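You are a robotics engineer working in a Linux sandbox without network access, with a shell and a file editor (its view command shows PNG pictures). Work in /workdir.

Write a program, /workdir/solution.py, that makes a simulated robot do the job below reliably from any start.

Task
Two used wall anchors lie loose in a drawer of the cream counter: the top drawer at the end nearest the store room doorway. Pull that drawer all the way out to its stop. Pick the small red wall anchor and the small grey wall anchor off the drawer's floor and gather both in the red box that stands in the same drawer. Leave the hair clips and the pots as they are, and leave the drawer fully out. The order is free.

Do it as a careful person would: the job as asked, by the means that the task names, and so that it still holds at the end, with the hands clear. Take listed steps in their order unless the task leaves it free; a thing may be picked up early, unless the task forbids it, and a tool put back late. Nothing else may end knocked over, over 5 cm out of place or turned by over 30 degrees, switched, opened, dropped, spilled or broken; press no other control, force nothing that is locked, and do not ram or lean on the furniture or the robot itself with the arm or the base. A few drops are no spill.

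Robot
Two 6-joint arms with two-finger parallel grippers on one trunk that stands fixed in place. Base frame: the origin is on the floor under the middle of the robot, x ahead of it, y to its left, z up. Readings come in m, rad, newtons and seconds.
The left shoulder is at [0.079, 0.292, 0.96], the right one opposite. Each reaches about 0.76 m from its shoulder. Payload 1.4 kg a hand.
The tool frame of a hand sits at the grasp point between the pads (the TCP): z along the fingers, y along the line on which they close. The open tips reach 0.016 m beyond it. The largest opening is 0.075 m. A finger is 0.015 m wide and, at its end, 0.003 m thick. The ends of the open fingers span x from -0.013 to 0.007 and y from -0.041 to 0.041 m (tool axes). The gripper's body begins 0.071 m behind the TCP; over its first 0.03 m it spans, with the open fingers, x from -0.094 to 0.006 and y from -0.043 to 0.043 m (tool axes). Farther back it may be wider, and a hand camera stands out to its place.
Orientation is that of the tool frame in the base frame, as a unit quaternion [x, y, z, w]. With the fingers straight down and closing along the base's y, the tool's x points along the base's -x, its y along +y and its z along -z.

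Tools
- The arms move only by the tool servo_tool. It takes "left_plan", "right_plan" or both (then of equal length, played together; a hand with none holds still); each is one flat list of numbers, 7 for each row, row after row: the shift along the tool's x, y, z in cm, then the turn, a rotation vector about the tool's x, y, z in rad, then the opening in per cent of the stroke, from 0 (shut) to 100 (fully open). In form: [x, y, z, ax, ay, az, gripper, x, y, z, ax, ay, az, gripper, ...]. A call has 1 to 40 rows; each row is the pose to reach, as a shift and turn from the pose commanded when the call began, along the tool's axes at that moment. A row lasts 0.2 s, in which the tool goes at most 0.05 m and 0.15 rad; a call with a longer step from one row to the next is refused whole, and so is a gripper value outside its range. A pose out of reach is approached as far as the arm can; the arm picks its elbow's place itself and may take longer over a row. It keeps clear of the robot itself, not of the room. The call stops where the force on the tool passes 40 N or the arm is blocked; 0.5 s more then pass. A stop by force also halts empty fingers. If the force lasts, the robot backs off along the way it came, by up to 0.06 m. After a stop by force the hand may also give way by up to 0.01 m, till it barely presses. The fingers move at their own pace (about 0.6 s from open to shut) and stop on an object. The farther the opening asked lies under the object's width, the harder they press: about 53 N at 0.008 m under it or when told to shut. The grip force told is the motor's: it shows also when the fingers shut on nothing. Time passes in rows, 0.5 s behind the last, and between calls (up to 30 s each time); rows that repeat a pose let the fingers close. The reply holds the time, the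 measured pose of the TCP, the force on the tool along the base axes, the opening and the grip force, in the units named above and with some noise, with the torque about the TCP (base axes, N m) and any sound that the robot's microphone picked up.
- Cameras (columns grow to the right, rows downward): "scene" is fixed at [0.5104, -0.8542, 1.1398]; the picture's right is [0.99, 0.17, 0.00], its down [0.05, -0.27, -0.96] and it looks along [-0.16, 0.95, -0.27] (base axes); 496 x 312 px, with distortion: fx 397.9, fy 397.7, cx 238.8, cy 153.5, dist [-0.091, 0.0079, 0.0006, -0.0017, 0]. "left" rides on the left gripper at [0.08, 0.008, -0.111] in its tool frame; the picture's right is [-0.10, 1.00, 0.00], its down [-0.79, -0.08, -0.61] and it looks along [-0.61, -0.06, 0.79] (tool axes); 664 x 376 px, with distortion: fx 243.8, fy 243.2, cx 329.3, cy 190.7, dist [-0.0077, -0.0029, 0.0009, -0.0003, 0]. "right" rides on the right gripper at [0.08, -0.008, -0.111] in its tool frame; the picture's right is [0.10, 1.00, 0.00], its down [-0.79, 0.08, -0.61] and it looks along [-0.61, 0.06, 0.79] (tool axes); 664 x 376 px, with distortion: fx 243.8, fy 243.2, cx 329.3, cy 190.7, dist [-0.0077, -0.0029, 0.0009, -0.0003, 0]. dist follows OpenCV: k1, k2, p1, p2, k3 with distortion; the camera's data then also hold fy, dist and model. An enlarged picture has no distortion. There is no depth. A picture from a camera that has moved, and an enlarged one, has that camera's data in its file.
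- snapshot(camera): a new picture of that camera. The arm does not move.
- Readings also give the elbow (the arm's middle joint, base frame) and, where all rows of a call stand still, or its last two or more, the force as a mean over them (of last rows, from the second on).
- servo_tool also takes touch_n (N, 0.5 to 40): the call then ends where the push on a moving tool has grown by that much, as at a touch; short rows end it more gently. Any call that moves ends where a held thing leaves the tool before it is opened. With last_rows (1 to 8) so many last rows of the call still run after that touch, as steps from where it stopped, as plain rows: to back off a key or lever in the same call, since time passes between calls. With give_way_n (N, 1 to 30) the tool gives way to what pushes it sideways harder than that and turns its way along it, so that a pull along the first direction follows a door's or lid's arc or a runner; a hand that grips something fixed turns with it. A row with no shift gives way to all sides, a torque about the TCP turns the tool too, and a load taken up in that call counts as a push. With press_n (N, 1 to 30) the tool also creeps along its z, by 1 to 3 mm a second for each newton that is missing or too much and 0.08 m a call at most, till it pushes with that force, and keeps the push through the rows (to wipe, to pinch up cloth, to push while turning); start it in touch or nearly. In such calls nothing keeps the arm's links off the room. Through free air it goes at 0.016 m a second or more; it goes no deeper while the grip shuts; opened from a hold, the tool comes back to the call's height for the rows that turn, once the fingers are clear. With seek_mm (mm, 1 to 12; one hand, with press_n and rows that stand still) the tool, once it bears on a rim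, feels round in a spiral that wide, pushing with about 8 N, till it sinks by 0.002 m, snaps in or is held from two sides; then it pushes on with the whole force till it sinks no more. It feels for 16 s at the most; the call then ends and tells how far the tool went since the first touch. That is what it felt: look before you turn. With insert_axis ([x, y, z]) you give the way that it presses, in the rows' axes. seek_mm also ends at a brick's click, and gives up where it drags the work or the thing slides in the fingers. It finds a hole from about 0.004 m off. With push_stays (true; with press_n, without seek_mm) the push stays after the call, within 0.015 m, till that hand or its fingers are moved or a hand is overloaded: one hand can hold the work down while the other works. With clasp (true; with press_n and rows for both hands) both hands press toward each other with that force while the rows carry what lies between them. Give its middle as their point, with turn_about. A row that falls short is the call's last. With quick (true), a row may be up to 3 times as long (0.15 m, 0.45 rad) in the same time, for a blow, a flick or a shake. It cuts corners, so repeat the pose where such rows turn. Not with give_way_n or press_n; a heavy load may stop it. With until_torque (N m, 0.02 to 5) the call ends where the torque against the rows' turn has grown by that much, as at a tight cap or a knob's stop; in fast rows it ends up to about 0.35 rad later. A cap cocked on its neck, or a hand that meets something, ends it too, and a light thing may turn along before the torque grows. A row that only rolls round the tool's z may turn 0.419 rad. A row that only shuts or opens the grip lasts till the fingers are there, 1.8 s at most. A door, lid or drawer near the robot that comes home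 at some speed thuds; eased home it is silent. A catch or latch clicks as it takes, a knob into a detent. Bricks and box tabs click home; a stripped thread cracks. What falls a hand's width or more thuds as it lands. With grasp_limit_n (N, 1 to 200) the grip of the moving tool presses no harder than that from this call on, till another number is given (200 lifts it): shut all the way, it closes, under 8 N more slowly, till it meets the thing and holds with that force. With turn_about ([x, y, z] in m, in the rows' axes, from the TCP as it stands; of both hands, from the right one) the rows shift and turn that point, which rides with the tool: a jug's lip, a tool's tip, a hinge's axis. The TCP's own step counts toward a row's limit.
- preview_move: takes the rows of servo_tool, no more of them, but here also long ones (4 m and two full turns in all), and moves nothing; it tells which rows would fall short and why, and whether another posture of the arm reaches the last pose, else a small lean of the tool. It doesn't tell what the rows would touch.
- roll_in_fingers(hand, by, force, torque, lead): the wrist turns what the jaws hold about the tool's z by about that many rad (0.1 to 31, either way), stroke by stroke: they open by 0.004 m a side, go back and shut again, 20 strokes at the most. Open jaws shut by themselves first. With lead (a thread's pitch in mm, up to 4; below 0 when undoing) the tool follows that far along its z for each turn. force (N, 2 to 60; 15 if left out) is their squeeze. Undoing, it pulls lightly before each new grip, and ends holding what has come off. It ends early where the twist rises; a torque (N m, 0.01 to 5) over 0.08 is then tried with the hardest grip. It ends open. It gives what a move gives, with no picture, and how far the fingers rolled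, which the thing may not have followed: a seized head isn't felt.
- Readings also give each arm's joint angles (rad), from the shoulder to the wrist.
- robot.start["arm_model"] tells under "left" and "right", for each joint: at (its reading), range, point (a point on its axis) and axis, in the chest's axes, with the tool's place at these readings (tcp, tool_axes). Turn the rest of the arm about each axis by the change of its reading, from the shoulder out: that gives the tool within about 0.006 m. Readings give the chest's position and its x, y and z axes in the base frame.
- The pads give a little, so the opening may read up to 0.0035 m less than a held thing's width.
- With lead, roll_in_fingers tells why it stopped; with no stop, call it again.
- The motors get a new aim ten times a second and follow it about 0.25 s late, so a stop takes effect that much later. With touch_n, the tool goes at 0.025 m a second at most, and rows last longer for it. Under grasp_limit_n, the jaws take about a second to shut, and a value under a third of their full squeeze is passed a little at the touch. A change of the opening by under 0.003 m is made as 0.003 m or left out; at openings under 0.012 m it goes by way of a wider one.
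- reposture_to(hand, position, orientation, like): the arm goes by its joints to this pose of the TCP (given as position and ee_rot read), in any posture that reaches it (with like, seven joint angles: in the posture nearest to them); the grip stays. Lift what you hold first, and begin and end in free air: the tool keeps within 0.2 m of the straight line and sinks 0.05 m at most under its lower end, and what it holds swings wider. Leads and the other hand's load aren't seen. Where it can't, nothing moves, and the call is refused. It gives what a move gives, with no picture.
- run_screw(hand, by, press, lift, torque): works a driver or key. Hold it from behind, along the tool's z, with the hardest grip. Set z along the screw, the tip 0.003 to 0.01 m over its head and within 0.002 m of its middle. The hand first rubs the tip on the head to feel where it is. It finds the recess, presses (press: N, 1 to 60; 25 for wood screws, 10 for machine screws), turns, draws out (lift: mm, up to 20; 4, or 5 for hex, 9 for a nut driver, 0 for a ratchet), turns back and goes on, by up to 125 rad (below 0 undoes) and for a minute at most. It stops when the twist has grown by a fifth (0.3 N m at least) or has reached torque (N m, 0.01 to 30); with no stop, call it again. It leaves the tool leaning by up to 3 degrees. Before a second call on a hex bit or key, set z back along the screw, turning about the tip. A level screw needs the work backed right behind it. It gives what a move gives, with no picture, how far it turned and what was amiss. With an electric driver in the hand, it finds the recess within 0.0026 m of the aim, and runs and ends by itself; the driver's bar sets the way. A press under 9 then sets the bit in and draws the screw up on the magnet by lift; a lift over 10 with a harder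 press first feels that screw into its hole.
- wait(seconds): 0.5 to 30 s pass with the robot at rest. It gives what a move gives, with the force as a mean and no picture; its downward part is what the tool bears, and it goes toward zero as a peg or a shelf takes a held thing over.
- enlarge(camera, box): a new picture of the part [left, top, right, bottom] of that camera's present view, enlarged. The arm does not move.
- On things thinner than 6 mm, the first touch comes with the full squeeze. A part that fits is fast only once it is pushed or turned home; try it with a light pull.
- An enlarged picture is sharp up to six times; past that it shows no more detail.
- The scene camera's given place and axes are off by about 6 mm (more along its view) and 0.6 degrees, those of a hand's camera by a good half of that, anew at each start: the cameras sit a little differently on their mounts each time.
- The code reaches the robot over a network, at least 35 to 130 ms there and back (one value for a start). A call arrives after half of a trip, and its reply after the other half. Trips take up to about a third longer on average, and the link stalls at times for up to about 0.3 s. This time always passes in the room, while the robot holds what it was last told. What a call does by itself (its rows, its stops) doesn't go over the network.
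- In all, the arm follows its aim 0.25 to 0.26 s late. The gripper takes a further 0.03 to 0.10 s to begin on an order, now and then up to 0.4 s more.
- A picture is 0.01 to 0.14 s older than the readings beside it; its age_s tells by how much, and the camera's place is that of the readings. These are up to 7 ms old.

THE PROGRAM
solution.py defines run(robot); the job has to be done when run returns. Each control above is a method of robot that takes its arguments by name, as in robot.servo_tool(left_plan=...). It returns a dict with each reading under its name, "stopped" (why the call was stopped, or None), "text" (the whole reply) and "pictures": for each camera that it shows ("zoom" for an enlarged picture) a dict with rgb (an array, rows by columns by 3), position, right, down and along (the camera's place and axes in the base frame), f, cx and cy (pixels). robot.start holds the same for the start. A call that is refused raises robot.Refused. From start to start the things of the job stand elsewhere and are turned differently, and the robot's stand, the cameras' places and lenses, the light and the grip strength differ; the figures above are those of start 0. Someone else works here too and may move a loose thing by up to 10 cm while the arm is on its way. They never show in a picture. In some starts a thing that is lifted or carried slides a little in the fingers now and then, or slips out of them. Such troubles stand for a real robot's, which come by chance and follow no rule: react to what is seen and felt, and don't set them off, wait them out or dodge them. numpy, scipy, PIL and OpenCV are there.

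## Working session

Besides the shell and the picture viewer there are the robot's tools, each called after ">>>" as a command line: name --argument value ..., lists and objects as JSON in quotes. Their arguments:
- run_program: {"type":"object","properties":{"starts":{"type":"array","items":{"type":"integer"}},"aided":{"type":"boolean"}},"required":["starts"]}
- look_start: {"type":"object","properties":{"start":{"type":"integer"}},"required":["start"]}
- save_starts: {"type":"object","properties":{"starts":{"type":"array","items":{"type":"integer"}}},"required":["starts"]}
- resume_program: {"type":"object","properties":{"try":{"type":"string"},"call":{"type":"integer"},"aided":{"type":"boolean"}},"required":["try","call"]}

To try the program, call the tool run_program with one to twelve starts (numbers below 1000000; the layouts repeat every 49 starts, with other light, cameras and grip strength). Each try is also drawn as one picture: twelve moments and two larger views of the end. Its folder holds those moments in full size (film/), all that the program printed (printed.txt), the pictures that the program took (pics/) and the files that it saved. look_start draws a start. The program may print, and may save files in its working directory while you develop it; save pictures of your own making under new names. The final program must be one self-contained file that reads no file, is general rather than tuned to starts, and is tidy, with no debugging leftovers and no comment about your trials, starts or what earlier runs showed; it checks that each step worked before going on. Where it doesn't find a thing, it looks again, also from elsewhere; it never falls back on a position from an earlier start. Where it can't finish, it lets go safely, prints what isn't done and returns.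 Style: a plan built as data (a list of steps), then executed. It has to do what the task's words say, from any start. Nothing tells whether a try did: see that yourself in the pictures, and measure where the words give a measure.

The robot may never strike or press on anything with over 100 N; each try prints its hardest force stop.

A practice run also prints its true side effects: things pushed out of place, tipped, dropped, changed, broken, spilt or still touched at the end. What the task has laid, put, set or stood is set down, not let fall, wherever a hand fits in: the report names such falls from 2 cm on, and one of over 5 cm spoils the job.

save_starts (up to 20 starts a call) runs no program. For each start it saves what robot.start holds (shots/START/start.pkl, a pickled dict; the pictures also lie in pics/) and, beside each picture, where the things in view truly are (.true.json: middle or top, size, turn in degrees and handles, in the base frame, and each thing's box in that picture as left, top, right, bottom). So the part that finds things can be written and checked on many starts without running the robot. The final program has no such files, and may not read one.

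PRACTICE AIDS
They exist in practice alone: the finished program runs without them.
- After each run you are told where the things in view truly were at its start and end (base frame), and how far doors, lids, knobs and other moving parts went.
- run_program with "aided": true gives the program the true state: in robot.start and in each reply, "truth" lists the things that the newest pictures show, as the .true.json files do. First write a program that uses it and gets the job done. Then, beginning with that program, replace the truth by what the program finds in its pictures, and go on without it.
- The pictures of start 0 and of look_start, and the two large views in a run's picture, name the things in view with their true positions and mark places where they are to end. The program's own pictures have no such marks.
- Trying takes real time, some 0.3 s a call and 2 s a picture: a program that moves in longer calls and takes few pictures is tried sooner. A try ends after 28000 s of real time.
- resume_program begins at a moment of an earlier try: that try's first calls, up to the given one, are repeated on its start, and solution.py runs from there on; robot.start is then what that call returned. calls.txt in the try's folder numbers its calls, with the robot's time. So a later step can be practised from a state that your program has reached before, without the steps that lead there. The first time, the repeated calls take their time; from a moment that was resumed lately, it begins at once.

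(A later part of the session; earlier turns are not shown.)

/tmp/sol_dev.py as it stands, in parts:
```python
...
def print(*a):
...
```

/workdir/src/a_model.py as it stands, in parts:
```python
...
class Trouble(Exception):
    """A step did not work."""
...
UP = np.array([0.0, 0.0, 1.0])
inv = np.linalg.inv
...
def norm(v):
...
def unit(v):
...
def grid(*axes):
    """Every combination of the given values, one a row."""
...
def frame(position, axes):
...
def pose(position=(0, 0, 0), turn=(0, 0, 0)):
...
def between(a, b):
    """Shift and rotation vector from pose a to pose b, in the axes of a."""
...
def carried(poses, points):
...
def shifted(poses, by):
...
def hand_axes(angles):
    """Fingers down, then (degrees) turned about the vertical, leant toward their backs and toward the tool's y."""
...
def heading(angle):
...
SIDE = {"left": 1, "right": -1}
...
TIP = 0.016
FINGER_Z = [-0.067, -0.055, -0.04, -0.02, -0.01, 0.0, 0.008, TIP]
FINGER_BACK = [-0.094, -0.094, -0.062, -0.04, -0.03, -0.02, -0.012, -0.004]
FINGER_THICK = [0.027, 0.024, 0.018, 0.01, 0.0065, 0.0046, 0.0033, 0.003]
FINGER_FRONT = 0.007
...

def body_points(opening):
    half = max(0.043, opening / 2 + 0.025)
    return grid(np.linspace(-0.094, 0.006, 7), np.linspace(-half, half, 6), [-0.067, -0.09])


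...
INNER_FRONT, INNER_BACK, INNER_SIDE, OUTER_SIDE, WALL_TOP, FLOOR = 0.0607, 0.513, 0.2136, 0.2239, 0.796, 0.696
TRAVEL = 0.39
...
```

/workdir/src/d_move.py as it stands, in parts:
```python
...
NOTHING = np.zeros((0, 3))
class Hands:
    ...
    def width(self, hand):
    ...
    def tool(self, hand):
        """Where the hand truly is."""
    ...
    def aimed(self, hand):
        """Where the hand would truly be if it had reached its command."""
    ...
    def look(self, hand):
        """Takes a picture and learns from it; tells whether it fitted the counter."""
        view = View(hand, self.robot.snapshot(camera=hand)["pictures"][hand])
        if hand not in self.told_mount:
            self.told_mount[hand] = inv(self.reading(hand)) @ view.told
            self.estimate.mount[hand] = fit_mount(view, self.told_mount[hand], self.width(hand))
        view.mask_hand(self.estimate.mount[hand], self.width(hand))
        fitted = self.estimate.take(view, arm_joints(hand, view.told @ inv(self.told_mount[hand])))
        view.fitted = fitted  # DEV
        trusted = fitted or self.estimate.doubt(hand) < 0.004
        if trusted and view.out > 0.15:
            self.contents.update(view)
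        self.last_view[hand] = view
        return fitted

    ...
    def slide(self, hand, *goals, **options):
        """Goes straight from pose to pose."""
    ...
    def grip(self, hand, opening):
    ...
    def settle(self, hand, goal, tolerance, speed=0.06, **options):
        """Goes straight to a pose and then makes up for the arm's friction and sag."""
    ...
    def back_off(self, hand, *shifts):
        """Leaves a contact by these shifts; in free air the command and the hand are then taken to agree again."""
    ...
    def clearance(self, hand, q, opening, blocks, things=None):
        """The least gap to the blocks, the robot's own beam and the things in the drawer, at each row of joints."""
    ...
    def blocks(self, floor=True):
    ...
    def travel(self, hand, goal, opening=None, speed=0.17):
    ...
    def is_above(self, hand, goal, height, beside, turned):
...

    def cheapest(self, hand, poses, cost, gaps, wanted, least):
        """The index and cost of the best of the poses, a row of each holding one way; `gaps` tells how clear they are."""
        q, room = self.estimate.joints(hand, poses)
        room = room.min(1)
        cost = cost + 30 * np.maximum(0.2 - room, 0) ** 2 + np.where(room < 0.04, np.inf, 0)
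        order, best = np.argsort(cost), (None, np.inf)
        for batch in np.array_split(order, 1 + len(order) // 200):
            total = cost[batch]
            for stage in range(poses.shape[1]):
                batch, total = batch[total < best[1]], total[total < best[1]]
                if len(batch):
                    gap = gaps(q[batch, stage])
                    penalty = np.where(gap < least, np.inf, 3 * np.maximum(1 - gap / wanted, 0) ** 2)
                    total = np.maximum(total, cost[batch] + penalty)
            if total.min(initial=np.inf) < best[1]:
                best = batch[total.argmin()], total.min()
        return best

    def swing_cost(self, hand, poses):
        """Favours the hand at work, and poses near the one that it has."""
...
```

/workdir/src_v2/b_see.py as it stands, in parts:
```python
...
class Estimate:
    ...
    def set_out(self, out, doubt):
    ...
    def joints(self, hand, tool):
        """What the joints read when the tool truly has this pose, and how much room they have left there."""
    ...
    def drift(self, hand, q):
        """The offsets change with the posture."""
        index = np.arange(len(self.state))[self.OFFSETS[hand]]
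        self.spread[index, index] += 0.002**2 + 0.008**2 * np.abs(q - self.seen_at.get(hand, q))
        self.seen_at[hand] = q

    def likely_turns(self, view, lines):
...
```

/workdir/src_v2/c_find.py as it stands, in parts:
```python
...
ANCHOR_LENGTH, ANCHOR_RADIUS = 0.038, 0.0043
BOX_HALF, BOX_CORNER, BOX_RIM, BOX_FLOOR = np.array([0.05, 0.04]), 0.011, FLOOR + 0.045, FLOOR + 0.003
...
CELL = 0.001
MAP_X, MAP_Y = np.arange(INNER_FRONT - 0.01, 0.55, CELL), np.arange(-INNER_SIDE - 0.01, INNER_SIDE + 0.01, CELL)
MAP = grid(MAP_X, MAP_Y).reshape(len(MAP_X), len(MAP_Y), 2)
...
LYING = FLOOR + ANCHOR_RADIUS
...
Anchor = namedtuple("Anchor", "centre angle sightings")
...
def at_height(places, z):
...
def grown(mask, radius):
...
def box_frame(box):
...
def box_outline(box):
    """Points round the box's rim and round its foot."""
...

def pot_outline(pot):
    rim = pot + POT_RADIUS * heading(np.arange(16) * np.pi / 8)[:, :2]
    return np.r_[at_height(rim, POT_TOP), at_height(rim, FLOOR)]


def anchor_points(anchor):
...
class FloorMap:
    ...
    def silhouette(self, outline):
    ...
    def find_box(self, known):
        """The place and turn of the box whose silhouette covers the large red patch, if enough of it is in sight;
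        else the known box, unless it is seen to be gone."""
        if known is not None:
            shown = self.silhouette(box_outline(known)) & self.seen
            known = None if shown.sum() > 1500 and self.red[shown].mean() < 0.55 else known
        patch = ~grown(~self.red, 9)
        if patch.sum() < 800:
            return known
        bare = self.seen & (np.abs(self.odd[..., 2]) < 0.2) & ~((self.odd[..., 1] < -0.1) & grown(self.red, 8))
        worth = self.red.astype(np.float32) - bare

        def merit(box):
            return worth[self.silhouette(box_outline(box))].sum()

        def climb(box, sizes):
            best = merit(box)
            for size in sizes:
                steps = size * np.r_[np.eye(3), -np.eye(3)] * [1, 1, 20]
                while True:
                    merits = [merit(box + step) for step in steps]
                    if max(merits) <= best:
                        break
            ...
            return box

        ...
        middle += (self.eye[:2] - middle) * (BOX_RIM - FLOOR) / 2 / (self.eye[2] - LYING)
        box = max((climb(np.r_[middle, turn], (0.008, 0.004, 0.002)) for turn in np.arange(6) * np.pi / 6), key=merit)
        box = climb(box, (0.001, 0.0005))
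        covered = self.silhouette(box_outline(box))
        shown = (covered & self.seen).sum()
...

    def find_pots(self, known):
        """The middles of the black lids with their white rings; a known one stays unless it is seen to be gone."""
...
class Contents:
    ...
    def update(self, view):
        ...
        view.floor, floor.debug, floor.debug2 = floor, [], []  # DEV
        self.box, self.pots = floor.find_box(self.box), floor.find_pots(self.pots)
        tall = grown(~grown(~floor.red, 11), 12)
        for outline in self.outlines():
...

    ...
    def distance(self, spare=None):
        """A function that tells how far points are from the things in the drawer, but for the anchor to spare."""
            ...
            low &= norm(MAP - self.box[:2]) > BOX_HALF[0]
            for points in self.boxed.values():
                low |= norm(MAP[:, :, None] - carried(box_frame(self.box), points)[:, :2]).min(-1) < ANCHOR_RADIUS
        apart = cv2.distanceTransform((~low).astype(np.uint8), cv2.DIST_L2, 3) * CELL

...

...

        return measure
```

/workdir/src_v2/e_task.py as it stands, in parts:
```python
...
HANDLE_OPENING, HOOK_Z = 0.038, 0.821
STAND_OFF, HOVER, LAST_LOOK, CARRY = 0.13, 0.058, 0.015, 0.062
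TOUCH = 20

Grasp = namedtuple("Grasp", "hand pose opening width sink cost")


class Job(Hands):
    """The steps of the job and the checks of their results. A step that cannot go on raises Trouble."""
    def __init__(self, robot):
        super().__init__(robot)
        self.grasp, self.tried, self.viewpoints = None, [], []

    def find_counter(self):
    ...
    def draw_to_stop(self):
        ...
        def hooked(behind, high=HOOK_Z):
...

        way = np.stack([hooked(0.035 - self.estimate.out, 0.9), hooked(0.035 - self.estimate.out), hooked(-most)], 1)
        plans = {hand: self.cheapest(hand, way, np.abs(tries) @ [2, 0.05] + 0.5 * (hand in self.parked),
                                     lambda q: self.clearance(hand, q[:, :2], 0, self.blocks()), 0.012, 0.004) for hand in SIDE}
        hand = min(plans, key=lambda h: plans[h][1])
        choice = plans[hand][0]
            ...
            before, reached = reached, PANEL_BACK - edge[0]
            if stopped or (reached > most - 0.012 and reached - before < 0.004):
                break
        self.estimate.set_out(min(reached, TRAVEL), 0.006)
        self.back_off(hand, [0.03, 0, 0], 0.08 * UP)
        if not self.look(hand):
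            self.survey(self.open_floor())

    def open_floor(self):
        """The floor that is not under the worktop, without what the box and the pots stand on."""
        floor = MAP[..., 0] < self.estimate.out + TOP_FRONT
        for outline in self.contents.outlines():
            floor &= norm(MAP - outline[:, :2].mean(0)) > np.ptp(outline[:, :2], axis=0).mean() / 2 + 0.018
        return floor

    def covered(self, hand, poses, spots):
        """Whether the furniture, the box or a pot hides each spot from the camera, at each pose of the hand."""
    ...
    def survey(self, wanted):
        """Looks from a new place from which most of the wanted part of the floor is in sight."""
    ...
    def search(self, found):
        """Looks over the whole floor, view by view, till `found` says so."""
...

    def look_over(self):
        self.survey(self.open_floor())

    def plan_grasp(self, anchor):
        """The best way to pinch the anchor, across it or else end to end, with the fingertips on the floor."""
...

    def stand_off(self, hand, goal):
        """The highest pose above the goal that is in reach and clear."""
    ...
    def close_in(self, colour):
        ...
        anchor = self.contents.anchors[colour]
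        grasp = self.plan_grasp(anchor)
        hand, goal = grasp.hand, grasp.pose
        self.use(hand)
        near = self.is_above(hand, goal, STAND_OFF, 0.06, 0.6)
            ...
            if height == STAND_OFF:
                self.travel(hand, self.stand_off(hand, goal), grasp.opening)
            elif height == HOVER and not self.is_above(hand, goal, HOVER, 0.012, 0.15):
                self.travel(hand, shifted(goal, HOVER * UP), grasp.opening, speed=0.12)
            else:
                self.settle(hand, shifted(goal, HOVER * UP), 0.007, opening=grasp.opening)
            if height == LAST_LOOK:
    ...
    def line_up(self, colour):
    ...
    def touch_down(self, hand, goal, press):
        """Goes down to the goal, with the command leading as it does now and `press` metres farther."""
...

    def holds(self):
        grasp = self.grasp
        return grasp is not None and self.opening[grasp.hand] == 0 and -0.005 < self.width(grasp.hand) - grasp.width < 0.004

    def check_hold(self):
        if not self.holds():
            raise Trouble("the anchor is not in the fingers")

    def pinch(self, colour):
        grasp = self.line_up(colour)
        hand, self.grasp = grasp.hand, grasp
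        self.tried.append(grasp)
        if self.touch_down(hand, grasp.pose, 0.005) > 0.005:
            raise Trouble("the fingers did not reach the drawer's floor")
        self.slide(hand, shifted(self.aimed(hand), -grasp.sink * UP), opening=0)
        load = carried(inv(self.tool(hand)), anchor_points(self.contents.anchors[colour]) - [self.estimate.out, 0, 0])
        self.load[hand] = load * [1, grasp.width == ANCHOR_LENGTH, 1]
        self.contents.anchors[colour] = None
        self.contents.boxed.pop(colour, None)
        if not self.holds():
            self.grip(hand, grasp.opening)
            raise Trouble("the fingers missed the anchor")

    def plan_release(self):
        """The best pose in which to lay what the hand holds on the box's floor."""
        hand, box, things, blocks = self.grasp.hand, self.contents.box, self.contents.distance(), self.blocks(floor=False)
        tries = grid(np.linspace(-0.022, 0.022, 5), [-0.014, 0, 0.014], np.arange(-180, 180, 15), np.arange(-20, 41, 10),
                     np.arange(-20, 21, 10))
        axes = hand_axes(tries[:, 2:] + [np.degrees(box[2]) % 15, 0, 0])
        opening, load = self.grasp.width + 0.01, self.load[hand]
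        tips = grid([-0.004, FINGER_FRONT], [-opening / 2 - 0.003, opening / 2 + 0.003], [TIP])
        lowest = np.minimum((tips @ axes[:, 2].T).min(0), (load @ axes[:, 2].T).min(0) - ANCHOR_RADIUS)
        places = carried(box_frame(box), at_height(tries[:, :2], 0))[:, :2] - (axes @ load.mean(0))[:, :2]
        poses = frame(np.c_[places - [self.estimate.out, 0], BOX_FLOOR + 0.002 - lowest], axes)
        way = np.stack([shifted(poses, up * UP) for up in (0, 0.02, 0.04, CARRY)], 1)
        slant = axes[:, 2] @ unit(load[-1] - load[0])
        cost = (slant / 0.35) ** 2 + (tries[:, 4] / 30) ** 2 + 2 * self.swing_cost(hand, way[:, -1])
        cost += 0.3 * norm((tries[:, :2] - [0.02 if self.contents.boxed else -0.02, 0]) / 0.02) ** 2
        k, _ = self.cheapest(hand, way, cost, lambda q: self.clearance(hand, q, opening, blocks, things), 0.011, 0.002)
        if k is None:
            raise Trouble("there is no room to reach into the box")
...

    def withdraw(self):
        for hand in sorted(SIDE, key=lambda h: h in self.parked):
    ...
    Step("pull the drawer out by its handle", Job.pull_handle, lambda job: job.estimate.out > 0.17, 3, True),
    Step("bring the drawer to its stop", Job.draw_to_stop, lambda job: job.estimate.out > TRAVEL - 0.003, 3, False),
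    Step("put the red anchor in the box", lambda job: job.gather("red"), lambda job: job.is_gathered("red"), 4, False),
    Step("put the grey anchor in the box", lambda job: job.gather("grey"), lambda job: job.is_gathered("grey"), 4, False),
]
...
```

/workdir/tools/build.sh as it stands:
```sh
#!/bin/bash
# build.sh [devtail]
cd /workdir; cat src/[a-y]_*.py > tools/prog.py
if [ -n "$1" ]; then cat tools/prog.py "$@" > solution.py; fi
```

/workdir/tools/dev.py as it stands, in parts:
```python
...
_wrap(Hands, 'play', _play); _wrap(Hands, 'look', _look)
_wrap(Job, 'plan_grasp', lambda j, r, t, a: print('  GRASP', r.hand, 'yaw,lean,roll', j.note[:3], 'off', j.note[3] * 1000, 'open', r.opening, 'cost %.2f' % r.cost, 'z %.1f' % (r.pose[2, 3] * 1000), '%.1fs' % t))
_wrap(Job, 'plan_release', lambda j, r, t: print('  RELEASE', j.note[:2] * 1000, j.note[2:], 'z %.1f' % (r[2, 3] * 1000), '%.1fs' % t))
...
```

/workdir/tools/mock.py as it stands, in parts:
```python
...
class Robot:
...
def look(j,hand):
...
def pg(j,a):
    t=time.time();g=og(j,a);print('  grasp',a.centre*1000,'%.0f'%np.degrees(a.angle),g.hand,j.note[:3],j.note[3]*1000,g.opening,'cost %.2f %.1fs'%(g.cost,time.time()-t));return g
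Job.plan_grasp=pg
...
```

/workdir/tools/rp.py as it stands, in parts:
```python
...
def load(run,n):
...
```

```bash
cd /workdir && cat > tools/ed.py <<'E'
def sub(f,a,b):
    f='src/'+{'a':'a_model','b':'b_see','c':'c_find','d':'d_move','e':'e_task'}[f]+'.py'
    s=open(f).read(); assert s.count(a)==1,(f,a,s.count(a)); open(f,'w').write(s.replace(a,b))
E
python3 - <<'E'
import sys;sys.path.insert(0,'tools')
from ed import sub
sub('d','''    def cheapest(self, hand, poses, cost, gaps, wanted, least):
        """The index and cost of the best of the poses, a row of each holding one way; `gaps` tells how clear they are."""
        q, room = self.estimate.joints(hand, poses)
        room = room.min(1)
        cost = cost + 30 * np.maximum(0.2 - room, 0) ** 2 + np.where(room < 0.04, np.inf, 0)
''','''    def strain(self, hand, poses):
        """A cost that grows as a joint nears an end of its range."""
        room = self.estimate.joints(hand, poses)[1]
        return np.where(room < 0.04, np.inf, 30 * np.maximum(0.2 - room, 0) ** 2)

    def cheapest(self, hand, ways, cost, gaps, wanted, least):
        """The index and cost of the best way, each being a row of poses; `gaps` tells how clear joint angles are."""
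        cost = cost + self.strain(hand, ways).max(1)
''')
sub('d','''            for stage in range(poses.shape[1]):''','''            for stage in range(ways.shape[1]):''')
sub('d','''gap = gaps(q[batch, stage])''','''gap = gaps(self.estimate.joints(hand, ways[batch, stage])[0])''')
sub('e','''        way = np.stack([hooked(0.035 - self.estimate.out, 0.9), hooked(0.035 - self.estimate.out), hooked(-most)], 1)
        plans = {hand: self.cheapest(hand, way, np.abs(tries) @ [2, 0.05] + 0.5 * (hand in self.parked),
                                     lambda q: self.clearance(hand, q[:, :2], 0, self.blocks()), 0.012, 0.004) for hand in SIDE}
''','''        way, plans = np.stack([hooked(0.035 - self.estimate.out, high) for high in (0.9, HOOK_Z)], 1), {}
        for hand in SIDE:
            cost = np.abs(tries) @ [2, 0.05] + 0.5 * (hand in self.parked) + self.strain(hand, hooked(-most))
            plans[hand] = self.cheapest(hand, way, cost, lambda q: self.clearance(hand, q, 0, self.blocks()), 0.012, 0.004)
''')
E
tools/build.sh && cat > tools/t15.py <<'E'
from mock import *
R=Robot(0);R.stand=np.array([.545,.1,0]);R.C=inv(pose((*R.stand[:2],0)));R.out=TRAVEL
R.box=np.array([.123,-.128,np.radians(105)])
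for y in -.19,-.197,-.203,-.208:
  for x in .23,.267,.33:
    R.anch={'grey':Anchor(np.array([x,y]),np.radians(5),2)}
    j=Job(R);j.look('left');j.look('right')
    try: j.plan_grasp(j.contents.anchors['grey'])
    except Trouble as t: print(x,y,t)
E
cd /workdir && python3 tools/t15.py; python3 - <<'E'
import pickle,json
import numpy as np
st=pickle.load(open('/workdir/runs/010_start7/call000.pkl','rb'))[2]
print([ (t['name'],t.get('handles')) for t in st['truth'] if 'far right top' in t['name']])
E
```

```text
  grasp [ 230. -190.] 5 left [  0.   5. -20.] 0.0 0.028 cost 2.42 3.3s
  grasp [ 267. -190.] 5 left [  0.   5. -20.] 0.0 0.028 cost 2.42 3.0s
  grasp [ 330. -190.] 5 right [-10.  30. -20.] 0.0 0.028 cost 2.84 3.0s
  grasp [ 230. -197.] 5 right [ 90. -20.   4.] 0.0 0.056 cost 3.53 7.1s
  grasp [ 267. -197.] 5 right [ 90. -20.   4.] 0.0 0.056 cost 3.53 6.4s
  grasp [ 330. -197.] 5 right [ 90. -20.  -8.] 0.0 0.056 cost 4.20 4.8s
  grasp [ 230. -203.] 5 left [-90.  45.  -4.] 0.0 0.056 cost 5.12 8.3s
  grasp [ 267. -203.] 5 left [-90.  45.  -4.] 0.0 0.056 cost 5.11 7.5s
  grasp [ 330. -203.] 5 right [-20.  45. -24.] 5.0 0.02 cost 7.77 5.6s
0.23 -0.208 there is no room to take the anchor
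0.267 -0.208 there is no room to take the anchor
0.33 -0.208 there is no room to take the anchor
[('grooming counter far right top drawer', [[0.595, 0.05, 0.771]])]
```

```bash
cd /workdir && python3 - <<'E'
import sys;sys.path.insert(0,'tools')
from ed import sub
s=open('src/e_task.py').read()
a=s.index('    def plan_grasp(');b=s.index('    def stand_off(')
s=s[:a]+'''    def pinch_poses(self, anchor, pinch):
        """Poses for a pinch, with the tip of one open finger on the floor; their costs, and how far they sink as the
        fingers shut."""
        turn, skew, lean, roll, off = grid(pinch.turns, pinch.skews, np.arange(-20, 46, 5), pinch.rolls, pinch.offsets).T
        axes = hand_axes(np.c_[np.degrees(anchor.angle) + turn + skew, lean, roll])
        height = -(finger_tips(pinch.width) @ axes[:, 2].T).min(0)
        depth = (height - ANCHOR_RADIUS) / -axes[:, 2, 2]
        aside = off[:, None] * heading(anchor.angle + np.radians(turn))
        middle = at_height(anchor.centre - [self.estimate.out, 0], LYING)
        poses = frame(middle + aside - depth[:, None] * axes[..., 2], axes)
        cost = pinch.cost + (skew / 22) ** 2 + ((lean - 8) / 35) ** 2 + (roll / 14) ** 2 + (off / 0.011) ** 2
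        if pinch.width == ANCHOR_LENGTH:
            x, _, z = carried(inv(poses), middle[None])[:, 0].T
            bite = np.min([TIP - z, FINGER_FRONT - x, x - np.interp(z, FINGER_Z, FINGER_BACK)], 0)
            cost += np.where(bite < 0.002, np.inf, 5 * (1 - bite / ANCHOR_RADIUS) ** 2)
        sink = (pinch.opening - pinch.width) / 2 * np.abs(axes[:, 2, 1])
        self.tries = np.c_[turn + skew, lean, roll, off]  # DEV
        return shifted(poses, sink[:, None] * UP), cost, sink

    def plan_grasp(self, colour):
        """The best way to pinch the anchor; ways that were tried in vain count for less."""
        anchor, best = self.contents.anchors[colour], None
        things, blocks = self.contents.distance(spare=anchor), self.blocks(floor=False)
        points = anchor_points(anchor) - [self.estimate.out, 0, 0]
        for pinch, hand in product(PINCHES, SIDE):
            poses, cost, sink = self.pinch_poses(anchor, pinch)
            ways = np.stack([shifted(poses, up * UP) for up in (0, 0.025, HOVER)], 1)
            cost += self.swing_cost(hand, ways[:, 2]) + 0.6 * self.covered(hand, ways[:, 1], points).mean(1)
            for tried in self.tried:
                cost += 0.4 * (tried.hand == hand) * np.exp(-(norm(between(tried.pose, poses)[:, 3:]) / 0.4) ** 2)
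            k, cost = self.cheapest(hand, ways, cost, lambda q: self.clearance(hand, q, pinch.opening, blocks, things),
                                    0.008, 0, best.cost if best else np.inf)
            if k is not None:
                best = Grasp(colour, hand, poses[k], pinch, sink[k], cost)
                self.note = self.tries[k]  # DEV
        if best is None:
            raise Trouble("there is no room to take the anchor")
        return best

'''+s[b:]
a=s.index('    def holds(');b=s.index('    def withdraw(')
s=s[:a]+'''    def holds(self):
        grasp = self.grasp
        if grasp is None or self.opening[grasp.hand] > 0:
            return False
        return -0.005 < self.width(grasp.hand) - grasp.pinch.width < 0.003

    def check_hold(self):
        if not self.holds():
            raise Trouble("the anchor has slipped out of the fingers")

    def load_points(self):
        """Where in the drawer the anchor is, or would be, that the hand took."""
        hand = self.grasp.hand
        return carried(self.tool(hand), self.load[hand]) + [self.estimate.out, 0, 0]

    def take(self, colour):
        grasp = self.line_up(colour)
        hand, contents = grasp.hand, self.contents
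        self.tried.append(grasp)
        if self.touch_down(hand, grasp.pose, 0.005) > 0.005:
            raise Trouble("the fingers did not reach the drawer's floor")
        self.slide(hand, shifted(self.aimed(hand), -grasp.sink * UP), opening=0)
        load = carried(inv(self.tool(hand)), anchor_points(contents.anchors[colour]) - [self.estimate.out, 0, 0])
        self.grasp, contents.anchors[colour] = grasp, None
        contents.boxed.pop(colour, None)
        if not self.holds():
            self.grip(hand, grasp.pinch.opening)
            self.back_off(hand, HOVER * UP)
            raise Trouble("the fingers missed the anchor")
        self.load[hand] = load * [1, grasp.pinch.width == ANCHOR_LENGTH, 1]

    def plan_release(self):
        """The best pose in which to lay what the hand holds on the box's floor, beside what lies there."""
        hand, box, boxed = self.grasp.hand, self.contents.box, list(self.contents.boxed.values())
        things, blocks = self.contents.distance(), self.blocks(floor=False)
        tries = grid(np.linspace(-0.024, 0.024, 5), np.linspace(-0.018, 0.018, 5), np.arange(-180, 180, 15),
                     np.arange(-20, 41, 10), np.arange(-20, 21, 10))
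        axes = hand_axes(tries[:, 2:] + [np.degrees(box[2]) % 15, 0, 0])
        opening, load = self.grasp.pinch.width + LET_GO, self.load[hand]
        lowest = np.minimum((finger_tips(opening) @ axes[:, 2].T).min(0), (load @ axes[:, 2].T).min(0) - ANCHOR_RADIUS)
        places = carried(box_frame(box), at_height(tries[:, :2], 0))[:, :2] - (axes @ load.mean(0))[:, :2]
        poses = frame(np.c_[places, BOX_FLOOR + 0.002 - lowest], axes)
        laid = carried(inv(box_frame(box)) @ poses, load)
        poses = shifted(poses, [-self.estimate.out, 0, 0])
        ways = np.stack([shifted(poses, up * UP) for up in (0, 0.02, 0.04, CARRY)], 1)
        slant = axes[:, 2] @ unit(load[-1] - load[0])
        cost = (slant / 0.35) ** 2 + (tries[:, 4] / 30) ** 2 + 2 * self.swing_cost(hand, ways[:, -1])
        for other in boxed:
            cost += 1.5 * np.maximum(1 - norm(laid[:, :, None, :2] - other[:, :2]).min((1, 2)) / 0.028, 0)
        cost += 0 if boxed else 0.3 * (1 - np.abs(tries[:, 0]) / 0.024)
        k, _ = self.cheapest(hand, ways, cost, lambda q: self.clearance(hand, q, opening, blocks, things), 0.012, 0.001)
        if k is None:
            raise Trouble("there is no room to reach into the box")
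        self.note = tries[k]  # DEV
        return poses[k]

    def carry_to_box(self):
        """Lifts the anchor just over the box's rim and follows the box if that has moved; gives the pose to let go in."""
        hand, contents, goal = self.grasp.hand, self.contents, self.plan_release()
        self.slide(hand, shifted(self.grasp.pose, (CARRY + 0.006) * UP), speed=0.09)
        for _ in range(4):
            self.check_hold()
            box = contents.box
            self.travel(hand, shifted(goal, CARRY * UP), speed=0.12)
            self.look(hand)
            self.check_hold()
            if contents.box is None:
                break
            if same_place(contents.box, box):
                return shifted(goal, at_height(contents.box[:2] - box[:2], 0))
            goal = self.plan_release()
        raise Trouble("the red box is not where it was seen")

    def lower(self, goal):
        """Sets the anchor down; tells how far above the goal the hand came to rest."""
        hand = self.grasp.hand
        if self.tool(hand)[2, 3] > goal[2, 3] + 0.02:
            self.settle(hand, shifted(goal, (CARRY - 0.008) * UP), 0.005)
            self.settle(hand, shifted(goal, 0.016 * UP), 0.005, touch_n=TOUCH)
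        return self.touch_down(hand, goal, 0.001)

    def let_go(self):
        """Opens the fingers and rises. An anchor that left them over the box is booked as lying in it."""
        grasp, contents = self.grasp, self.contents
        if contents.box is not None:
            points = carried(inv(box_frame(contents.box)), self.load_points())
            if (np.abs(points.mean(0)[:2]) < BOX_HALF + 0.01).all():
                contents.boxed[grasp.colour] = points
        self.load[grasp.hand] = NOTHING
        self.grip(grasp.hand, grasp.pinch.width + LET_GO)
        self.back_off(grasp.hand, max(FLOOR + TIP + CARRY + 0.015 - self.tool(grasp.hand)[2, 3], 0) * UP)

    def look_for_stray(self, colour):
        self.search(lambda: self.contents.anchors[colour] is not None)

    def gather(self, colour):
        self.take(colour)
        if self.lower(self.carry_to_box()) > 0.015:
            raise Trouble("the anchor could not be set down")
        self.check_hold()
        box = self.contents.box
        self.let_go()
        self.tried.clear()
        self.look(self.grasp.hand)
        if self.contents.box is None or not same_place(self.contents.box, box):
            self.look_for_stray(colour)

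    def recover(self):
        """After trouble, an anchor that is still held is laid back where it was taken, and one that fell is sought."""
        grasp = self.grasp
        if grasp is None or not len(self.load[grasp.hand]):
            return
        with suppress(Trouble):
            if self.holds() and not self.is_above(grasp.hand, grasp.pose, CARRY, 0.012, 0.15):
                self.travel(grasp.hand, shifted(grasp.pose, CARRY * UP), speed=0.12)
            if self.holds():
                self.lower(grasp.pose)
        self.let_go()
        self.look_for_stray(grasp.colour)

'''+s[b:]
open('src/e_task.py','w').write(s)
sub('e','''TOUCH = 20

Grasp = namedtuple("Grasp", "hand pose opening width sink cost")
''','''TOUCH, LET_GO = 20, 0.009

Pinch = namedtuple("Pinch", "turns skews rolls offsets opening width cost")
Grasp = namedtuple("Grasp", "colour hand pose pinch sink cost")

ACROSS = Pinch([0, 180], np.arange(-30, 31, 10), np.arange(-24, 25, 4), np.linspace(-0.01, 0.01, 5),
               0.028, 2 * ANCHOR_RADIUS, 0)
END_TO_END = Pinch([90, -90], [0], np.arange(-12, 13, 2), np.linspace(-0.006, 0.006, 7), 0.056, ANCHOR_LENGTH, 2.5)
PINCHES = [ACROSS, ACROSS._replace(opening=0.02, cost=0.6), END_TO_END]
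''')
sub('e','''        grasp = self.plan_grasp(anchor)
        hand, goal = grasp.hand, grasp.pose
''','''        grasp = self.plan_grasp(colour)
        hand, goal, opening = grasp.hand, grasp.pose, grasp.pinch.opening
''')
sub('e','self.stand_off(hand, goal), grasp.opening)','self.stand_off(hand, goal), opening)')
sub('e','HOVER * UP), grasp.opening, speed=0.12)','HOVER * UP), opening, speed=0.12)')
sub('e','0.007, opening=grasp.opening)','0.007, opening=opening)')
sub('e','''        self.grasp, self.tried, self.viewpoints = None, [], []
''','''        self.grasp, self.tried, self.viewpoints, self.stop = None, [], [], np.inf
''')
sub('e','''            if stopped or (reached > most - 0.012 and reached - before < 0.004):
                break
''','''            stalled = stopped or (reached > most - 0.012 and reached - before < 0.004)
            if stalled:
                break
''')
sub('e','''        if not self.look(hand):
            self.survey(self.open_floor())

    def open_floor''','''        if not self.look(hand):
            self.survey(self.open_floor())
        if stalled and self.estimate.out > TRAVEL - 0.006:
            self.stop = min(self.estimate.out, TRAVEL)

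    def is_fully_out(self):
        return self.estimate.out > self.stop - 0.003

    def open_floor''')
sub('e','lambda job: job.estimate.out > TRAVEL - 0.003, 3, False','Job.is_fully_out, 3, False')
sub('e','''    def look_over(self):
        self.survey''','''    def look_over(self):
        """Shows whether the drawer has crept in or an anchor still lies on its floor."""
        self.estimate.set_out(self.estimate.out, 0.003)
        self.survey''')
sub('d','''    def cheapest(self, hand, ways, cost, gaps, wanted, least):''','''    def cheapest(self, hand, ways, cost, gaps, wanted, least, limit=np.inf):''')
sub('d','''order, best = np.argsort(cost), (None, np.inf)''','''order, best = np.argsort(cost), (None, limit)''')
sub('a','''def body_points(''','''def finger_tips(opening):
    half = opening / 2 + FINGER_THICK[-1]
    return grid([FINGER_BACK[-1], FINGER_FRONT], [-half, half], [TIP])


def body_points(''')
sub('c','''            for points in self.boxed.values():
                low |= norm(MAP[:, :, None] - carried(box_frame(self.box), points)[:, :2]).min(-1) < ANCHOR_RADIUS
''','')
sub('c','''def pot_outline(''','''def same_place(box, other):
    return norm(box[:2] - other[:2]) < 0.007 and abs(np.sin(box[2] - other[2])) < 0.1


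def pot_outline(''')
sub('c','np.arange(INNER_FRONT - 0.01, 0.55, CELL), np.arange(-INNER_SIDE - 0.01, INNER_SIDE + 0.01, CELL)','np.arange(0.02, 0.55, CELL), np.arange(-0.24, 0.24, CELL)')
sub('c','''        bare = self.seen & (np.abs(self.odd[..., 2]) < 0.2) & ~((self.odd[..., 1] < -0.1) & grown(self.red, 8))
        worth = self.red.astype(np.float32) - bare

        def merit(box):
            return worth[self.silhouette(box_outline(box))].sum()
''','''        bare = self.seen & (np.abs(self.odd[..., 2]) < 0.2) & ~((self.odd[..., 1] < -0.1) & grown(self.red, 8))
        label = self.silhouette(at_height(MAP[self.red & grown(patch, 12)], LYING))
        worth = self.red.astype(np.float32) - (bare & ~label)

        def merit(box):
            moved = 1 if known is None else norm(np.r_[box[:2] - known[:2], 0.05 * np.sin(box[2] - known[2])])
            return worth[self.silhouette(box_outline(box))].sum() + 400 * np.exp(-(moved / 0.02) ** 2)
''')
sub('c','''        box = max((climb(np.r_[middle, turn], (0.008, 0.004, 0.002)) for turn in np.arange(6) * np.pi / 6), key=merit)
        box = climb(box, (0.001, 0.0005))
''','''        starts = [np.r_[middle, turn] for turn in np.arange(6) * np.pi / 6] + ([] if known is None else [known])
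        box = climb(max((climb(start, (0.008, 0.004, 0.002)) for start in starts), key=merit), (0.001, 0.0005))
''')
sub('c','''        self.box, self.pots = floor.find_box(self.box), floor.find_pots(self.pots)
''','''        if floor.eye[2] > WALL_TOP:
            self.box, self.pots = floor.find_box(self.box), floor.find_pots(self.pots)
''')
sub('d','''        if trusted and view.out > 0.15:''','''        if trusted and view.out > 0.15 and view.pose[2, 3] > BOX_RIM + 0.02:''')
sub('b','''        self.seen_at[hand] = q
''','''        self.spread[self.OUT, self.OUT] += 0.0003**2
        self.seen_at[hand] = q
''')
sub('b','''        """The offsets change with the posture."""''','''        """The offsets change with the posture, and the drawer may creep."""''')
E
sed -i "s/'open', r.opening/'open', r.pinch.opening/" tools/dev.py
sed -i "s/t=time.time();g=og(j,a);print('  grasp',a.centre/t=time.time();g=og(j,a);a=j.contents.anchors[a];print('  grasp',a.centre/; s/g.opening,'cost/g.pinch.opening,'cost/" tools/mock.py
sed -i "s/j.plan_grasp(j.contents.anchors\['grey'\])/j.plan_grasp('grey')/; s/\[.545,.1,0\]/[.595,.05,0]/" tools/t15.py
tools/build.sh tools/dev.py; python3 tools/t15.py; python3 tools/mock.py 0 4
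```

```text
  grasp [ 230. -190.] 5 right [  0.   5. -20.] 0.0 0.028 cost 2.43 2.6s
  grasp [ 267. -190.] 5 right [  0.   5. -20.] 0.0 0.028 cost 2.43 2.6s
  grasp [ 330. -190.] 5 right [-10.  30. -20.] 0.0 0.028 cost 2.84 2.2s
  grasp [ 230. -197.] 5 right [90. -5.  0.] 2.0 0.056 cost 3.58 5.0s
  grasp [ 267. -197.] 5 right [90. -5.  0.] 2.0 0.056 cost 3.58 4.5s
  grasp [ 330. -197.] 5 left [-10.  35. -20.] 0.0 0.02 cost 4.35 3.8s
  grasp [ 230. -203.] 5 right [90. -5.  0.] 4.0 0.056 cost 4.91 5.9s
  grasp [ 267. -203.] 5 right [90. -5.  0.] 4.0 0.056 cost 4.92 5.2s
  grasp [ 330. -203.] 5 right [-20.  45. -20.] 4.999999999999999 0.02 cost 7.55 3.7s
0.23 -0.208 there is no room to take the anchor
0.267 -0.208 there is no room to take the anchor
0.33 -0.208 there is no room to take the anchor
  grasp [348.7 -78.7] 131 left [180.  35.   4.] -5.0 0.028 cost 1.08 1.7s
  grasp [300.7 -13. ] 147 left [180.  20.   0.] 0.0 0.028 cost 0.30 1.7s
0 OK [0.6 0.1 0. ] calls 43 16s 
  grasp [285.  -34.5] 74 left [180.  10.   0.] 4.999999999999999 0.028 cost 0.46 1.7s
  grasp [ 301.4 -194.5] 136 right [-10. -10.   8.] 4.999999999999999 0.028 cost 1.64 2.1s
1 OK [0.6 0.1 0. ] calls 46 17s 
  grasp [ 324.7 -162.4] 10 right [-10.  25.  -4.] 0.0 0.028 cost 0.94 1.6s
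  grasp [265.7 -68.5] 101 right [180.  10.   0.] 0.0 0.028 cost 0.20 1.8s
2 OK [0.6 0.  0. ] calls 44 15s 
  grasp [ 286.3 -104.2] 29 right [ 0. 15.  0.] 0.0 0.028 cost 0.46 1.6s
  grasp [ 325.5 -177.3] 70 right [ 10.   5. -12.] 0.0 0.028 cost 1.84 1.5s
3 OK [0.6 0.  0. ] calls 44 14s 
```

```bash
cd /workdir && python3 - <<'E'
import sys;sys.path.insert(0,'tools')
from ed import sub
sub('e','''END_TO_END = Pinch([90, -90], [0], np.arange(-12, 13, 2), np.linspace(-0.006, 0.006, 7), 0.056, ANCHOR_LENGTH, 2.5)''',
'''END_TO_END = Pinch([90, -90], [0, -5, 5], np.arange(-12, 13, 3), np.linspace(-0.006, 0.006, 9),
                   0.056, ANCHOR_LENGTH, 2.5)''')
E
tools/build.sh tools/dev.py; (python3 tools/mock.py 4 24 slip > /tmp/m1.txt 2>&1 &  python3 tools/mock.py 100 116 wild > /tmp/m2.txt 2>&1; wait); grep -v "^  grasp" /tmp/m1.txt; grep -v "^  grasp" /tmp/m2.txt
```

```text
Still running in the background as job /tmp/bash_jobs.1000/2a2a2cb34ab1 (pid 3596).
```

```bash
cd /workdir; ls /tmp/bash_jobs.1000/2a2a2cb34ab1; cat /tmp/bash_jobs.1000/2a2a2cb34ab1/rc 2>/dev/null; ps aux | grep mock.py | grep -v grep; grep -v "^  grasp" /tmp/m1.txt | cut -c1-200; echo ------; grep -v "^  grasp" /tmp/m2.txt | cut -c1-200
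```

```text
pid
rc
stderr
stdout
waiter
0
  slip
TROUBLE put the grey anchor in the box - the anchor has slipped out of the fingers
4 OK [0.6 0.1 0. ] calls 44 17s 
  slip
TROUBLE put the red anchor in the box - the anchor has slipped out of the fingers
  slip
TROUBLE put the red anchor in the box - the fingers missed the anchor
  slip
TROUBLE put the red anchor in the box - the anchor has slipped out of the fingers
  slip
TROUBLE put the red anchor in the box - the left hand was stopped: held thing left
  slip
TROUBLE put the grey anchor in the box - the left hand was stopped: held thing left
  slip
TROUBLE put the grey anchor in the box - the anchor has slipped out of the fingers
  slip
TROUBLE put the grey anchor in the box - the anchor has slipped out of the fingers
5 OK [0.6 0.1 0. ] calls 97 56s 
  slip
TROUBLE put the red anchor in the box - the fingers missed the anchor
  slip
TROUBLE put the red anchor in the box - the anchor has slipped out of the fingers
6 OK [0.6 0.1 0. ] calls 56 23s 
  slip
TROUBLE put the red anchor in the box - the right hand was stopped: held thing left
  slip
TROUBLE put the red anchor in the box - the fingers missed the anchor
  slip
TROUBLE put the grey anchor in the box - the fingers missed the anchor
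  slip
TROUBLE put the grey anchor in the box - the fingers missed the anchor
7 OK [0.6 0.1 0. ] calls 89 46s 
  slip
TROUBLE put the red anchor in the box - the anchor has slipped out of the fingers
  slip
TROUBLE put the grey anchor in the box - the right hand was stopped: held thing left
8 OK [0.6 0.  0. ] calls 53 22s 
  slip
TROUBLE put the red anchor in the box - the fingers missed the anchor
  slip
TROUBLE put the red anchor in the box - the anchor has slipped out of the fingers
  slip
TROUBLE put the grey anchor in the box - the anchor has slipped out of the fingers
  slip
TROUBLE put the grey anchor in the box - the anchor has slipped out of the fingers
9 OK [0.6 0.1 0. ] calls 69 36s 
  slip
TROUBLE put the grey anchor in the box - the left hand was stopped: held thing left
  slip
TROUBLE put the grey anchor in the box - the fingers missed the anchor
  slip
TROUBLE put the grey anchor in the box - the anchor has slipped out of the fingers
10 OK [0.6 0.1 0. ] calls 66 31s 
  slip
TROUBLE put the red anchor in the box - the left hand was stopped: held thing left
  slip
TROUBLE put the grey anchor in the box - the left hand was stopped: held thing left
11 OK [0.5 0.  0. ] calls 55 26s 
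  slip
TROUBLE put the grey anchor in the box - the left hand was stopped: held thing left
12 OK [0.6 0.  0. ] calls 42 17s 
  slip
TROUBLE put the red anchor in the box - the left hand was stopped: held thing left
13 OK [0.6 0.1 0. ] calls 42 18s 
  slip
TROUBLE put the grey anchor in the box - the fingers missed the anchor
  slip
TROUBLE put the grey anchor in the box - the anchor has slipped out of the fingers
14 OK [0.5 0.1 0. ] calls 58 29s 
  slip
TROUBLE put the red anchor in the box - the fingers missed the anchor
  slip
TROUBLE put the grey anchor in the box - the anchor has slipped out of the fingers
15 OK [0.6 0.1 0. ] calls 54 29s 
  slip
TROUBLE put the red anchor in the box - the left hand was stopped: held thing left
16 OK [0.6 0.1 0. ] calls 57 27s 
  slip
TROUBLE put the red anchor in the box - the anchor has slipped out of the fingers
  slip
TROUBLE put the red anchor in the box - the right hand was stopped: held thing left
  slip
TROUBLE put the red anchor in the box - the anchor has slipped out of the fingers
  slip
TROUBLE put the red anchor in the box - the left hand was stopped: held thing left
  slip
TROUBLE put the grey anchor in the box - the fingers missed the anchor
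  slip
TROUBLE put the grey anchor in the box - the anchor has slipped out of the fingers
17 OK [0.6 0.1 0. ] calls 88 60s 
  slip
TROUBLE put the red anchor in the box - the anchor has slipped out of the fingers
  slip
TROUBLE put the red anchor in the box - the right hand was stopped: held thing left
  slip
TROUBLE put the red anchor in the box - the anchor has slipped out of the fingers
  slip
TROUBLE put the grey anchor in the box - the anchor has slipped out of the fingers
18 OK [0.6 0.1 0. ] calls 79 50s 
  slip
TROUBLE put the red anchor in the box - the anchor has slipped out of the fingers
  slip
TROUBLE put the grey anchor in the box - the right hand was stopped: held thing left
19 OK [0.6 0.1 0. ] calls 60 33s 
  slip
TROUBLE put the red anchor in the box - the anchor has slipped out of the fingers
  slip
TROUBLE put the red anchor in the box - the anchor has slipped out of the fingers
20 OK [0.6 0.  0. ] calls 59 31s 
  slip
TROUBLE put the red anchor in the box - the anchor has slipped out of the fingers
  slip
TROUBLE put the red anchor in the box - the anchor has slipped out of the fingers
  slip
TROUBLE put the red anchor in the box - the anchor has slipped out of the fingers
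  slip
TROUBLE put the red anchor in the box - the anchor has slipped out of the fingers
  slip
TROUBLE put the grey anchor in the box - the fingers missed the anchor
  slip
TROUBLE put the grey anchor in the box - the left hand was stopped: held thing left
  slip
TROUBLE put the grey anchor in the box - the left hand was stopped: held thing left
  slip
TROUBLE put the grey anchor in the box - the left hand was stopped: held thing left
  slip
TROUBLE put the red anchor in the box - the left hand was stopped: held thing left
  slip
TROUBLE put the red anchor in the box - the anchor has slipped out of the fingers
  slip
TROUBLE put the red anchor in the box - the left hand was stopped: held thing left
  slip
TROUBLE put the red anchor in the box - the fingers missed the anchor
  slip
TROUBLE put the grey anchor in the box - the anchor has slipped out of the fingers
Not done: put the red anchor in the box (the fingers missed the anchor)
21 FAIL [0.5 0.1 0. ] calls 164 138s [(array([354.6, -64.8]), 35), (array([317.4,  -1.5]), 38)]
22 OK [0.6 0.1 0. ] calls 43 16s 
  slip
TROUBLE put the red anchor in the box - the anchor has slipped out of the fingers
  slip
TROUBLE put the red anchor in the box - the fingers missed the anchor
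  slip
TROUBLE put the grey anchor in the box - the anchor has slipped out of the fingers
23 OK [0.5 0.1 0. ] calls 69 38s 
------
100 OK [0.6 0.1 0. ] calls 43 14s 
101 OK [0.5 0.1 0. ] calls 45 14s 
102 OK [0.6 0.  0. ] calls 46 14s 
103 OK [0.6 0.  0. ] calls 44 13s 
104 OK [0.6 0.1 0. ] calls 44 13s 
105 OK [0.5 0.1 0. ] calls 45 14s 
TROUBLE put the grey anchor in the box - there is no room to take the anchor
TROUBLE put the grey anchor in the box - there is no room to take the anchor
TROUBLE put the grey anchor in the box - there is no room to take the anchor
TROUBLE put the grey anchor in the box - there is no room to take the anchor
TROUBLE put the grey anchor in the box - there is no room to take the anchor
TROUBLE put the grey anchor in the box - there is no room to take the anchor
TROUBLE put the grey anchor in the box - there is no room to take the anchor
TROUBLE put the grey anchor in the box - there is no room to take the anchor
Not done: put the grey anchor in the box (there is no room to take the anchor)
106 FAIL [0.6 0.1 0. ] calls 31 48s [(array([120.3, -73.2]), 35), (array([ 99.9, 199.5]), 27)]
107 OK [0.5 0.1 0. ] calls 45 15s 
108 OK [0.5 0.1 0. ] calls 45 15s 
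109 OK [0.6 0.1 0. ] calls 44 12s 
110 OK [0.6 0.1 0. ] calls 46 15s 
111 OK [0.6 0.  0. ] calls 46 15s 
112 OK [0.5 0.  0. ] calls 48 16s 
113 OK [0.5 0.  0. ] calls 45 14s 
114 OK [0.5 0.1 0. ] calls 45 15s 
115 OK [0.6 0.1 0. ] calls 44 14s 
```

```bash
cd /workdir && sed -i 's/job.is_gathered("red"), 4/job.is_gathered("red"), 5/; s/job.is_gathered("grey"), 4/job.is_gathered("grey"), 5/' src/e_task.py && tools/build.sh tools/dev.py && python3 -c "import solution"
```

```text
(no output)
```

>>> run_program --starts '[7,8,9,10,11,12]' --aided true

```text
start 7: the program ran to its end; ended at 640 s after 174 calls; force stops 0; side effects: none; picture: runs/012_start7/film.png
truly, at the start (base frame, m): grooming counter far right top drawer middle [0.809, 0.05, 0.729], slid to 0.0 (shut 0.0, open 0.39); hair brush middle [0.71, 0.262, 0.895], turned -88.0 degrees
truly, at the end (base frame, m): grooming counter far right top drawer middle [0.42, 0.05, 0.729], slid to 0.3889 (shut 0.0, open 0.39); wall anchor middle [0.325, -0.066, 0.703], turned 90.0 degrees; spent battery box middle [0.329, -0.078, 0.719], turned 105.0 degrees; wall anchor middle [0.341, -0.087, 0.703], turned -96.0 degrees
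truly, parts that move: grooming counter far right top drawer slides from 0 (shut) to 390 (open) mm: 0 at the start, 0 to 390 on the way, 388.9 at the end; grooming counter far right second drawer slides from 0 (shut) to 390 (open) mm: 0 at the start, 0 to 0 on the way, 0 at the end; pink toothbrush button slides from 0 (shut) to 3 (open) mm: -0 at the start, -0 to -0 on the way, -0 at the end
TROUBLE put the grey anchor in the box - the fingers did not reach the drawer's floor
TROUBLE put the grey anchor in the box - there is no room to reach into the box
TROUBLE put the grey anchor in the box - there is no room to reach into the box
TROUBLE put the grey anchor in the box - the fingers missed the anchor
TROUBLE put the grey anchor in the box - the anchor could not be lined up
TROUBLE put the grey anchor in the box - the anchor is not in sight

start 8: the program ran to its end; ended at 245 s after 77 calls; force stops 0; side effects: none; picture: runs/012_start8/film.png
truly, at the start (base frame, m): grooming counter far right top drawer middle [0.859, 0.05, 0.729], slid to 0.0 (shut 0.0, open 0.39)
truly, at the end (base frame, m): grooming counter far right top drawer middle [0.47, 0.05, 0.729], slid to 0.3893 (shut 0.0, open 0.39); wall anchor middle [0.366, -0.099, 0.703], turned -71.0 degrees; spent battery box middle [0.363, -0.107, 0.719], turned -86.0 degrees; wall anchor middle [0.336, -0.112, 0.703], turned -86.0 degrees
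truly, parts that move: grooming counter far right top drawer slides from 0 (shut) to 390 (open) mm: 0 at the start, 0 to 390 on the way, 389.3 at the end; grooming counter far right second drawer slides from 0 (shut) to 390 (open) mm: 0 at the start, 0 to 0 on the way, 0 at the end; pink toothbrush button slides from 0 (shut) to 3 (open) mm: -0 at the start, -0 to -0 on the way, -0 at the end

start 9: the program ran to its end; ended at 249 s after 76 calls; force stops 0; side effects: none; picture: runs/012_start9/film.png
truly, at the start (base frame, m): grooming counter far right top drawer middle [0.809, 0.05, 0.729], slid to 0.0 (shut 0.0, open 0.39); hair brush middle [0.71, 0.262, 0.895], turned -88.0 degrees
truly, at the end (base frame, m): grooming counter far right top drawer middle [0.419, 0.05, 0.729], slid to 0.39 (shut 0.0, open 0.39); wall anchor middle [0.347, -0.092, 0.703], turned -153.0 degrees; spent battery box middle [0.34, -0.099, 0.719], turned 41.0 degrees; wall anchor middle [0.32, -0.102, 0.703], turned 57.0 degrees
truly, parts that move: grooming counter far right top drawer slides from 0 (shut) to 390 (open) mm: 0 at the start, 0 to 390 on the way, 390 at the end; grooming counter far right second drawer slides from 0 (shut) to 390 (open) mm: 0 at the start, 0 to 0 on the way, 0 at the end; pink toothbrush button slides from 0 (shut) to 3 (open) mm: -0 at the start, -0 to -0 on the way, -0 at the end; blue toothbrush button slides from 0 (shut) to 3 (open) mm: -0 at the start, -0 to -0 on the way, -0 at the end

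start 10: the program ran to its end; ended at 233 s after 71 calls; force stops 0; side effects: none; picture: runs/012_start10/film.png
truly, at the start (base frame, m): grooming counter far right top drawer middle [0.809, 0.05, 0.729], slid to 0.0 (shut 0.0, open 0.39); hair brush middle [0.71, 0.263, 0.895], turned -88.0 degrees
truly, at the end (base frame, m): grooming counter far right top drawer middle [0.419, 0.05, 0.729], slid to 0.3899 (shut 0.0, open 0.39); wall anchor middle [0.338, -0.083, 0.703], turned -103.0 degrees; spent battery box middle [0.331, -0.096, 0.719], turned -134.0 degrees; wall anchor middle [0.308, -0.108, 0.703], turned -70.0 degrees
truly, parts that move: grooming counter far right top drawer slides from 0 (shut) to 390 (open) mm: 0 at the start, 0 to 390 on the way, 389.9 at the end; grooming counter far right second drawer slides from 0 (shut) to 390 (open) mm: 0 at the start, 0 to 0 on the way, 0 at the end; pink toothbrush button slides from 0 (shut) to 3 (open) mm: -0 at the start, -0 to -0 on the way, -0 at the end

start 11: the program ran to its end; ended at 237 s after 77 calls; force stops 0; side effects: none; picture: runs/012_start11/film.png
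truly, at the start (base frame, m): grooming counter far right top drawer middle [0.809, 0.05, 0.729], slid to 0.0 (shut 0.0, open 0.39); hair brush middle [0.71, 0.262, 0.895], turned -88.0 degrees
truly, at the end (base frame, m): grooming counter far right top drawer middle [0.42, 0.05, 0.729], slid to 0.3893 (shut 0.0, open 0.39); wall anchor middle [0.334, -0.038, 0.703], turned 67.0 degrees; spent battery box middle [0.332, -0.038, 0.719], turned -18.0 degrees; wall anchor middle [0.348, -0.054, 0.703], turned 69.0 degrees
truly, parts that move: grooming counter far right top drawer slides from 0 (shut) to 390 (open) mm: 0 at the start, 0 to 390 on the way, 389.3 at the end; blue toothbrush button slides from 0 (shut) to 3 (open) mm: -0 at the start, -0 to -0 on the way, -0 at the end; grooming counter far right second drawer slides from 0 (shut) to 390 (open) mm: 0 at the start, 0 to 0 on the way, 0 at the end; pink toothbrush button slides from 0 (shut) to 3 (open) mm: -0 at the start, -0 to -0 on the way, -0 at the end

start 12: the program ran to its end; ended at 236 s after 74 calls; force stops 0; side effects: none; picture: runs/012_start12/film.png
truly, at the start (base frame, m): grooming counter far right top drawer middle [0.859, 0.1, 0.729], slid to 0.0 (shut 0.0, open 0.39)
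truly, at the end (base frame, m): grooming counter far right top drawer middle [0.47, 0.1, 0.729], slid to 0.3895 (shut 0.0, open 0.39); wall anchor middle [0.405, -0.007, 0.703], turned 96.0 degrees; spent battery box middle [0.413, 0.007, 0.719], turned 88.0 degrees; wall anchor middle [0.425, 0.006, 0.703], turned -77.0 degrees
truly, parts that move: grooming counter far right top drawer slides from 0 (shut) to 390 (open) mm: 0 at the start, 0 to 390 on the way, 389.5 at the end; grooming counter far right second drawer slides from 0 (shut) to 390 (open) mm: 0 at the start, 0 to 0 on the way, 0 at the end; pink toothbrush button slides from 0 (shut) to 3 (open) mm: -0 at the start, -0 to -0 on the way, -0 at the end
```

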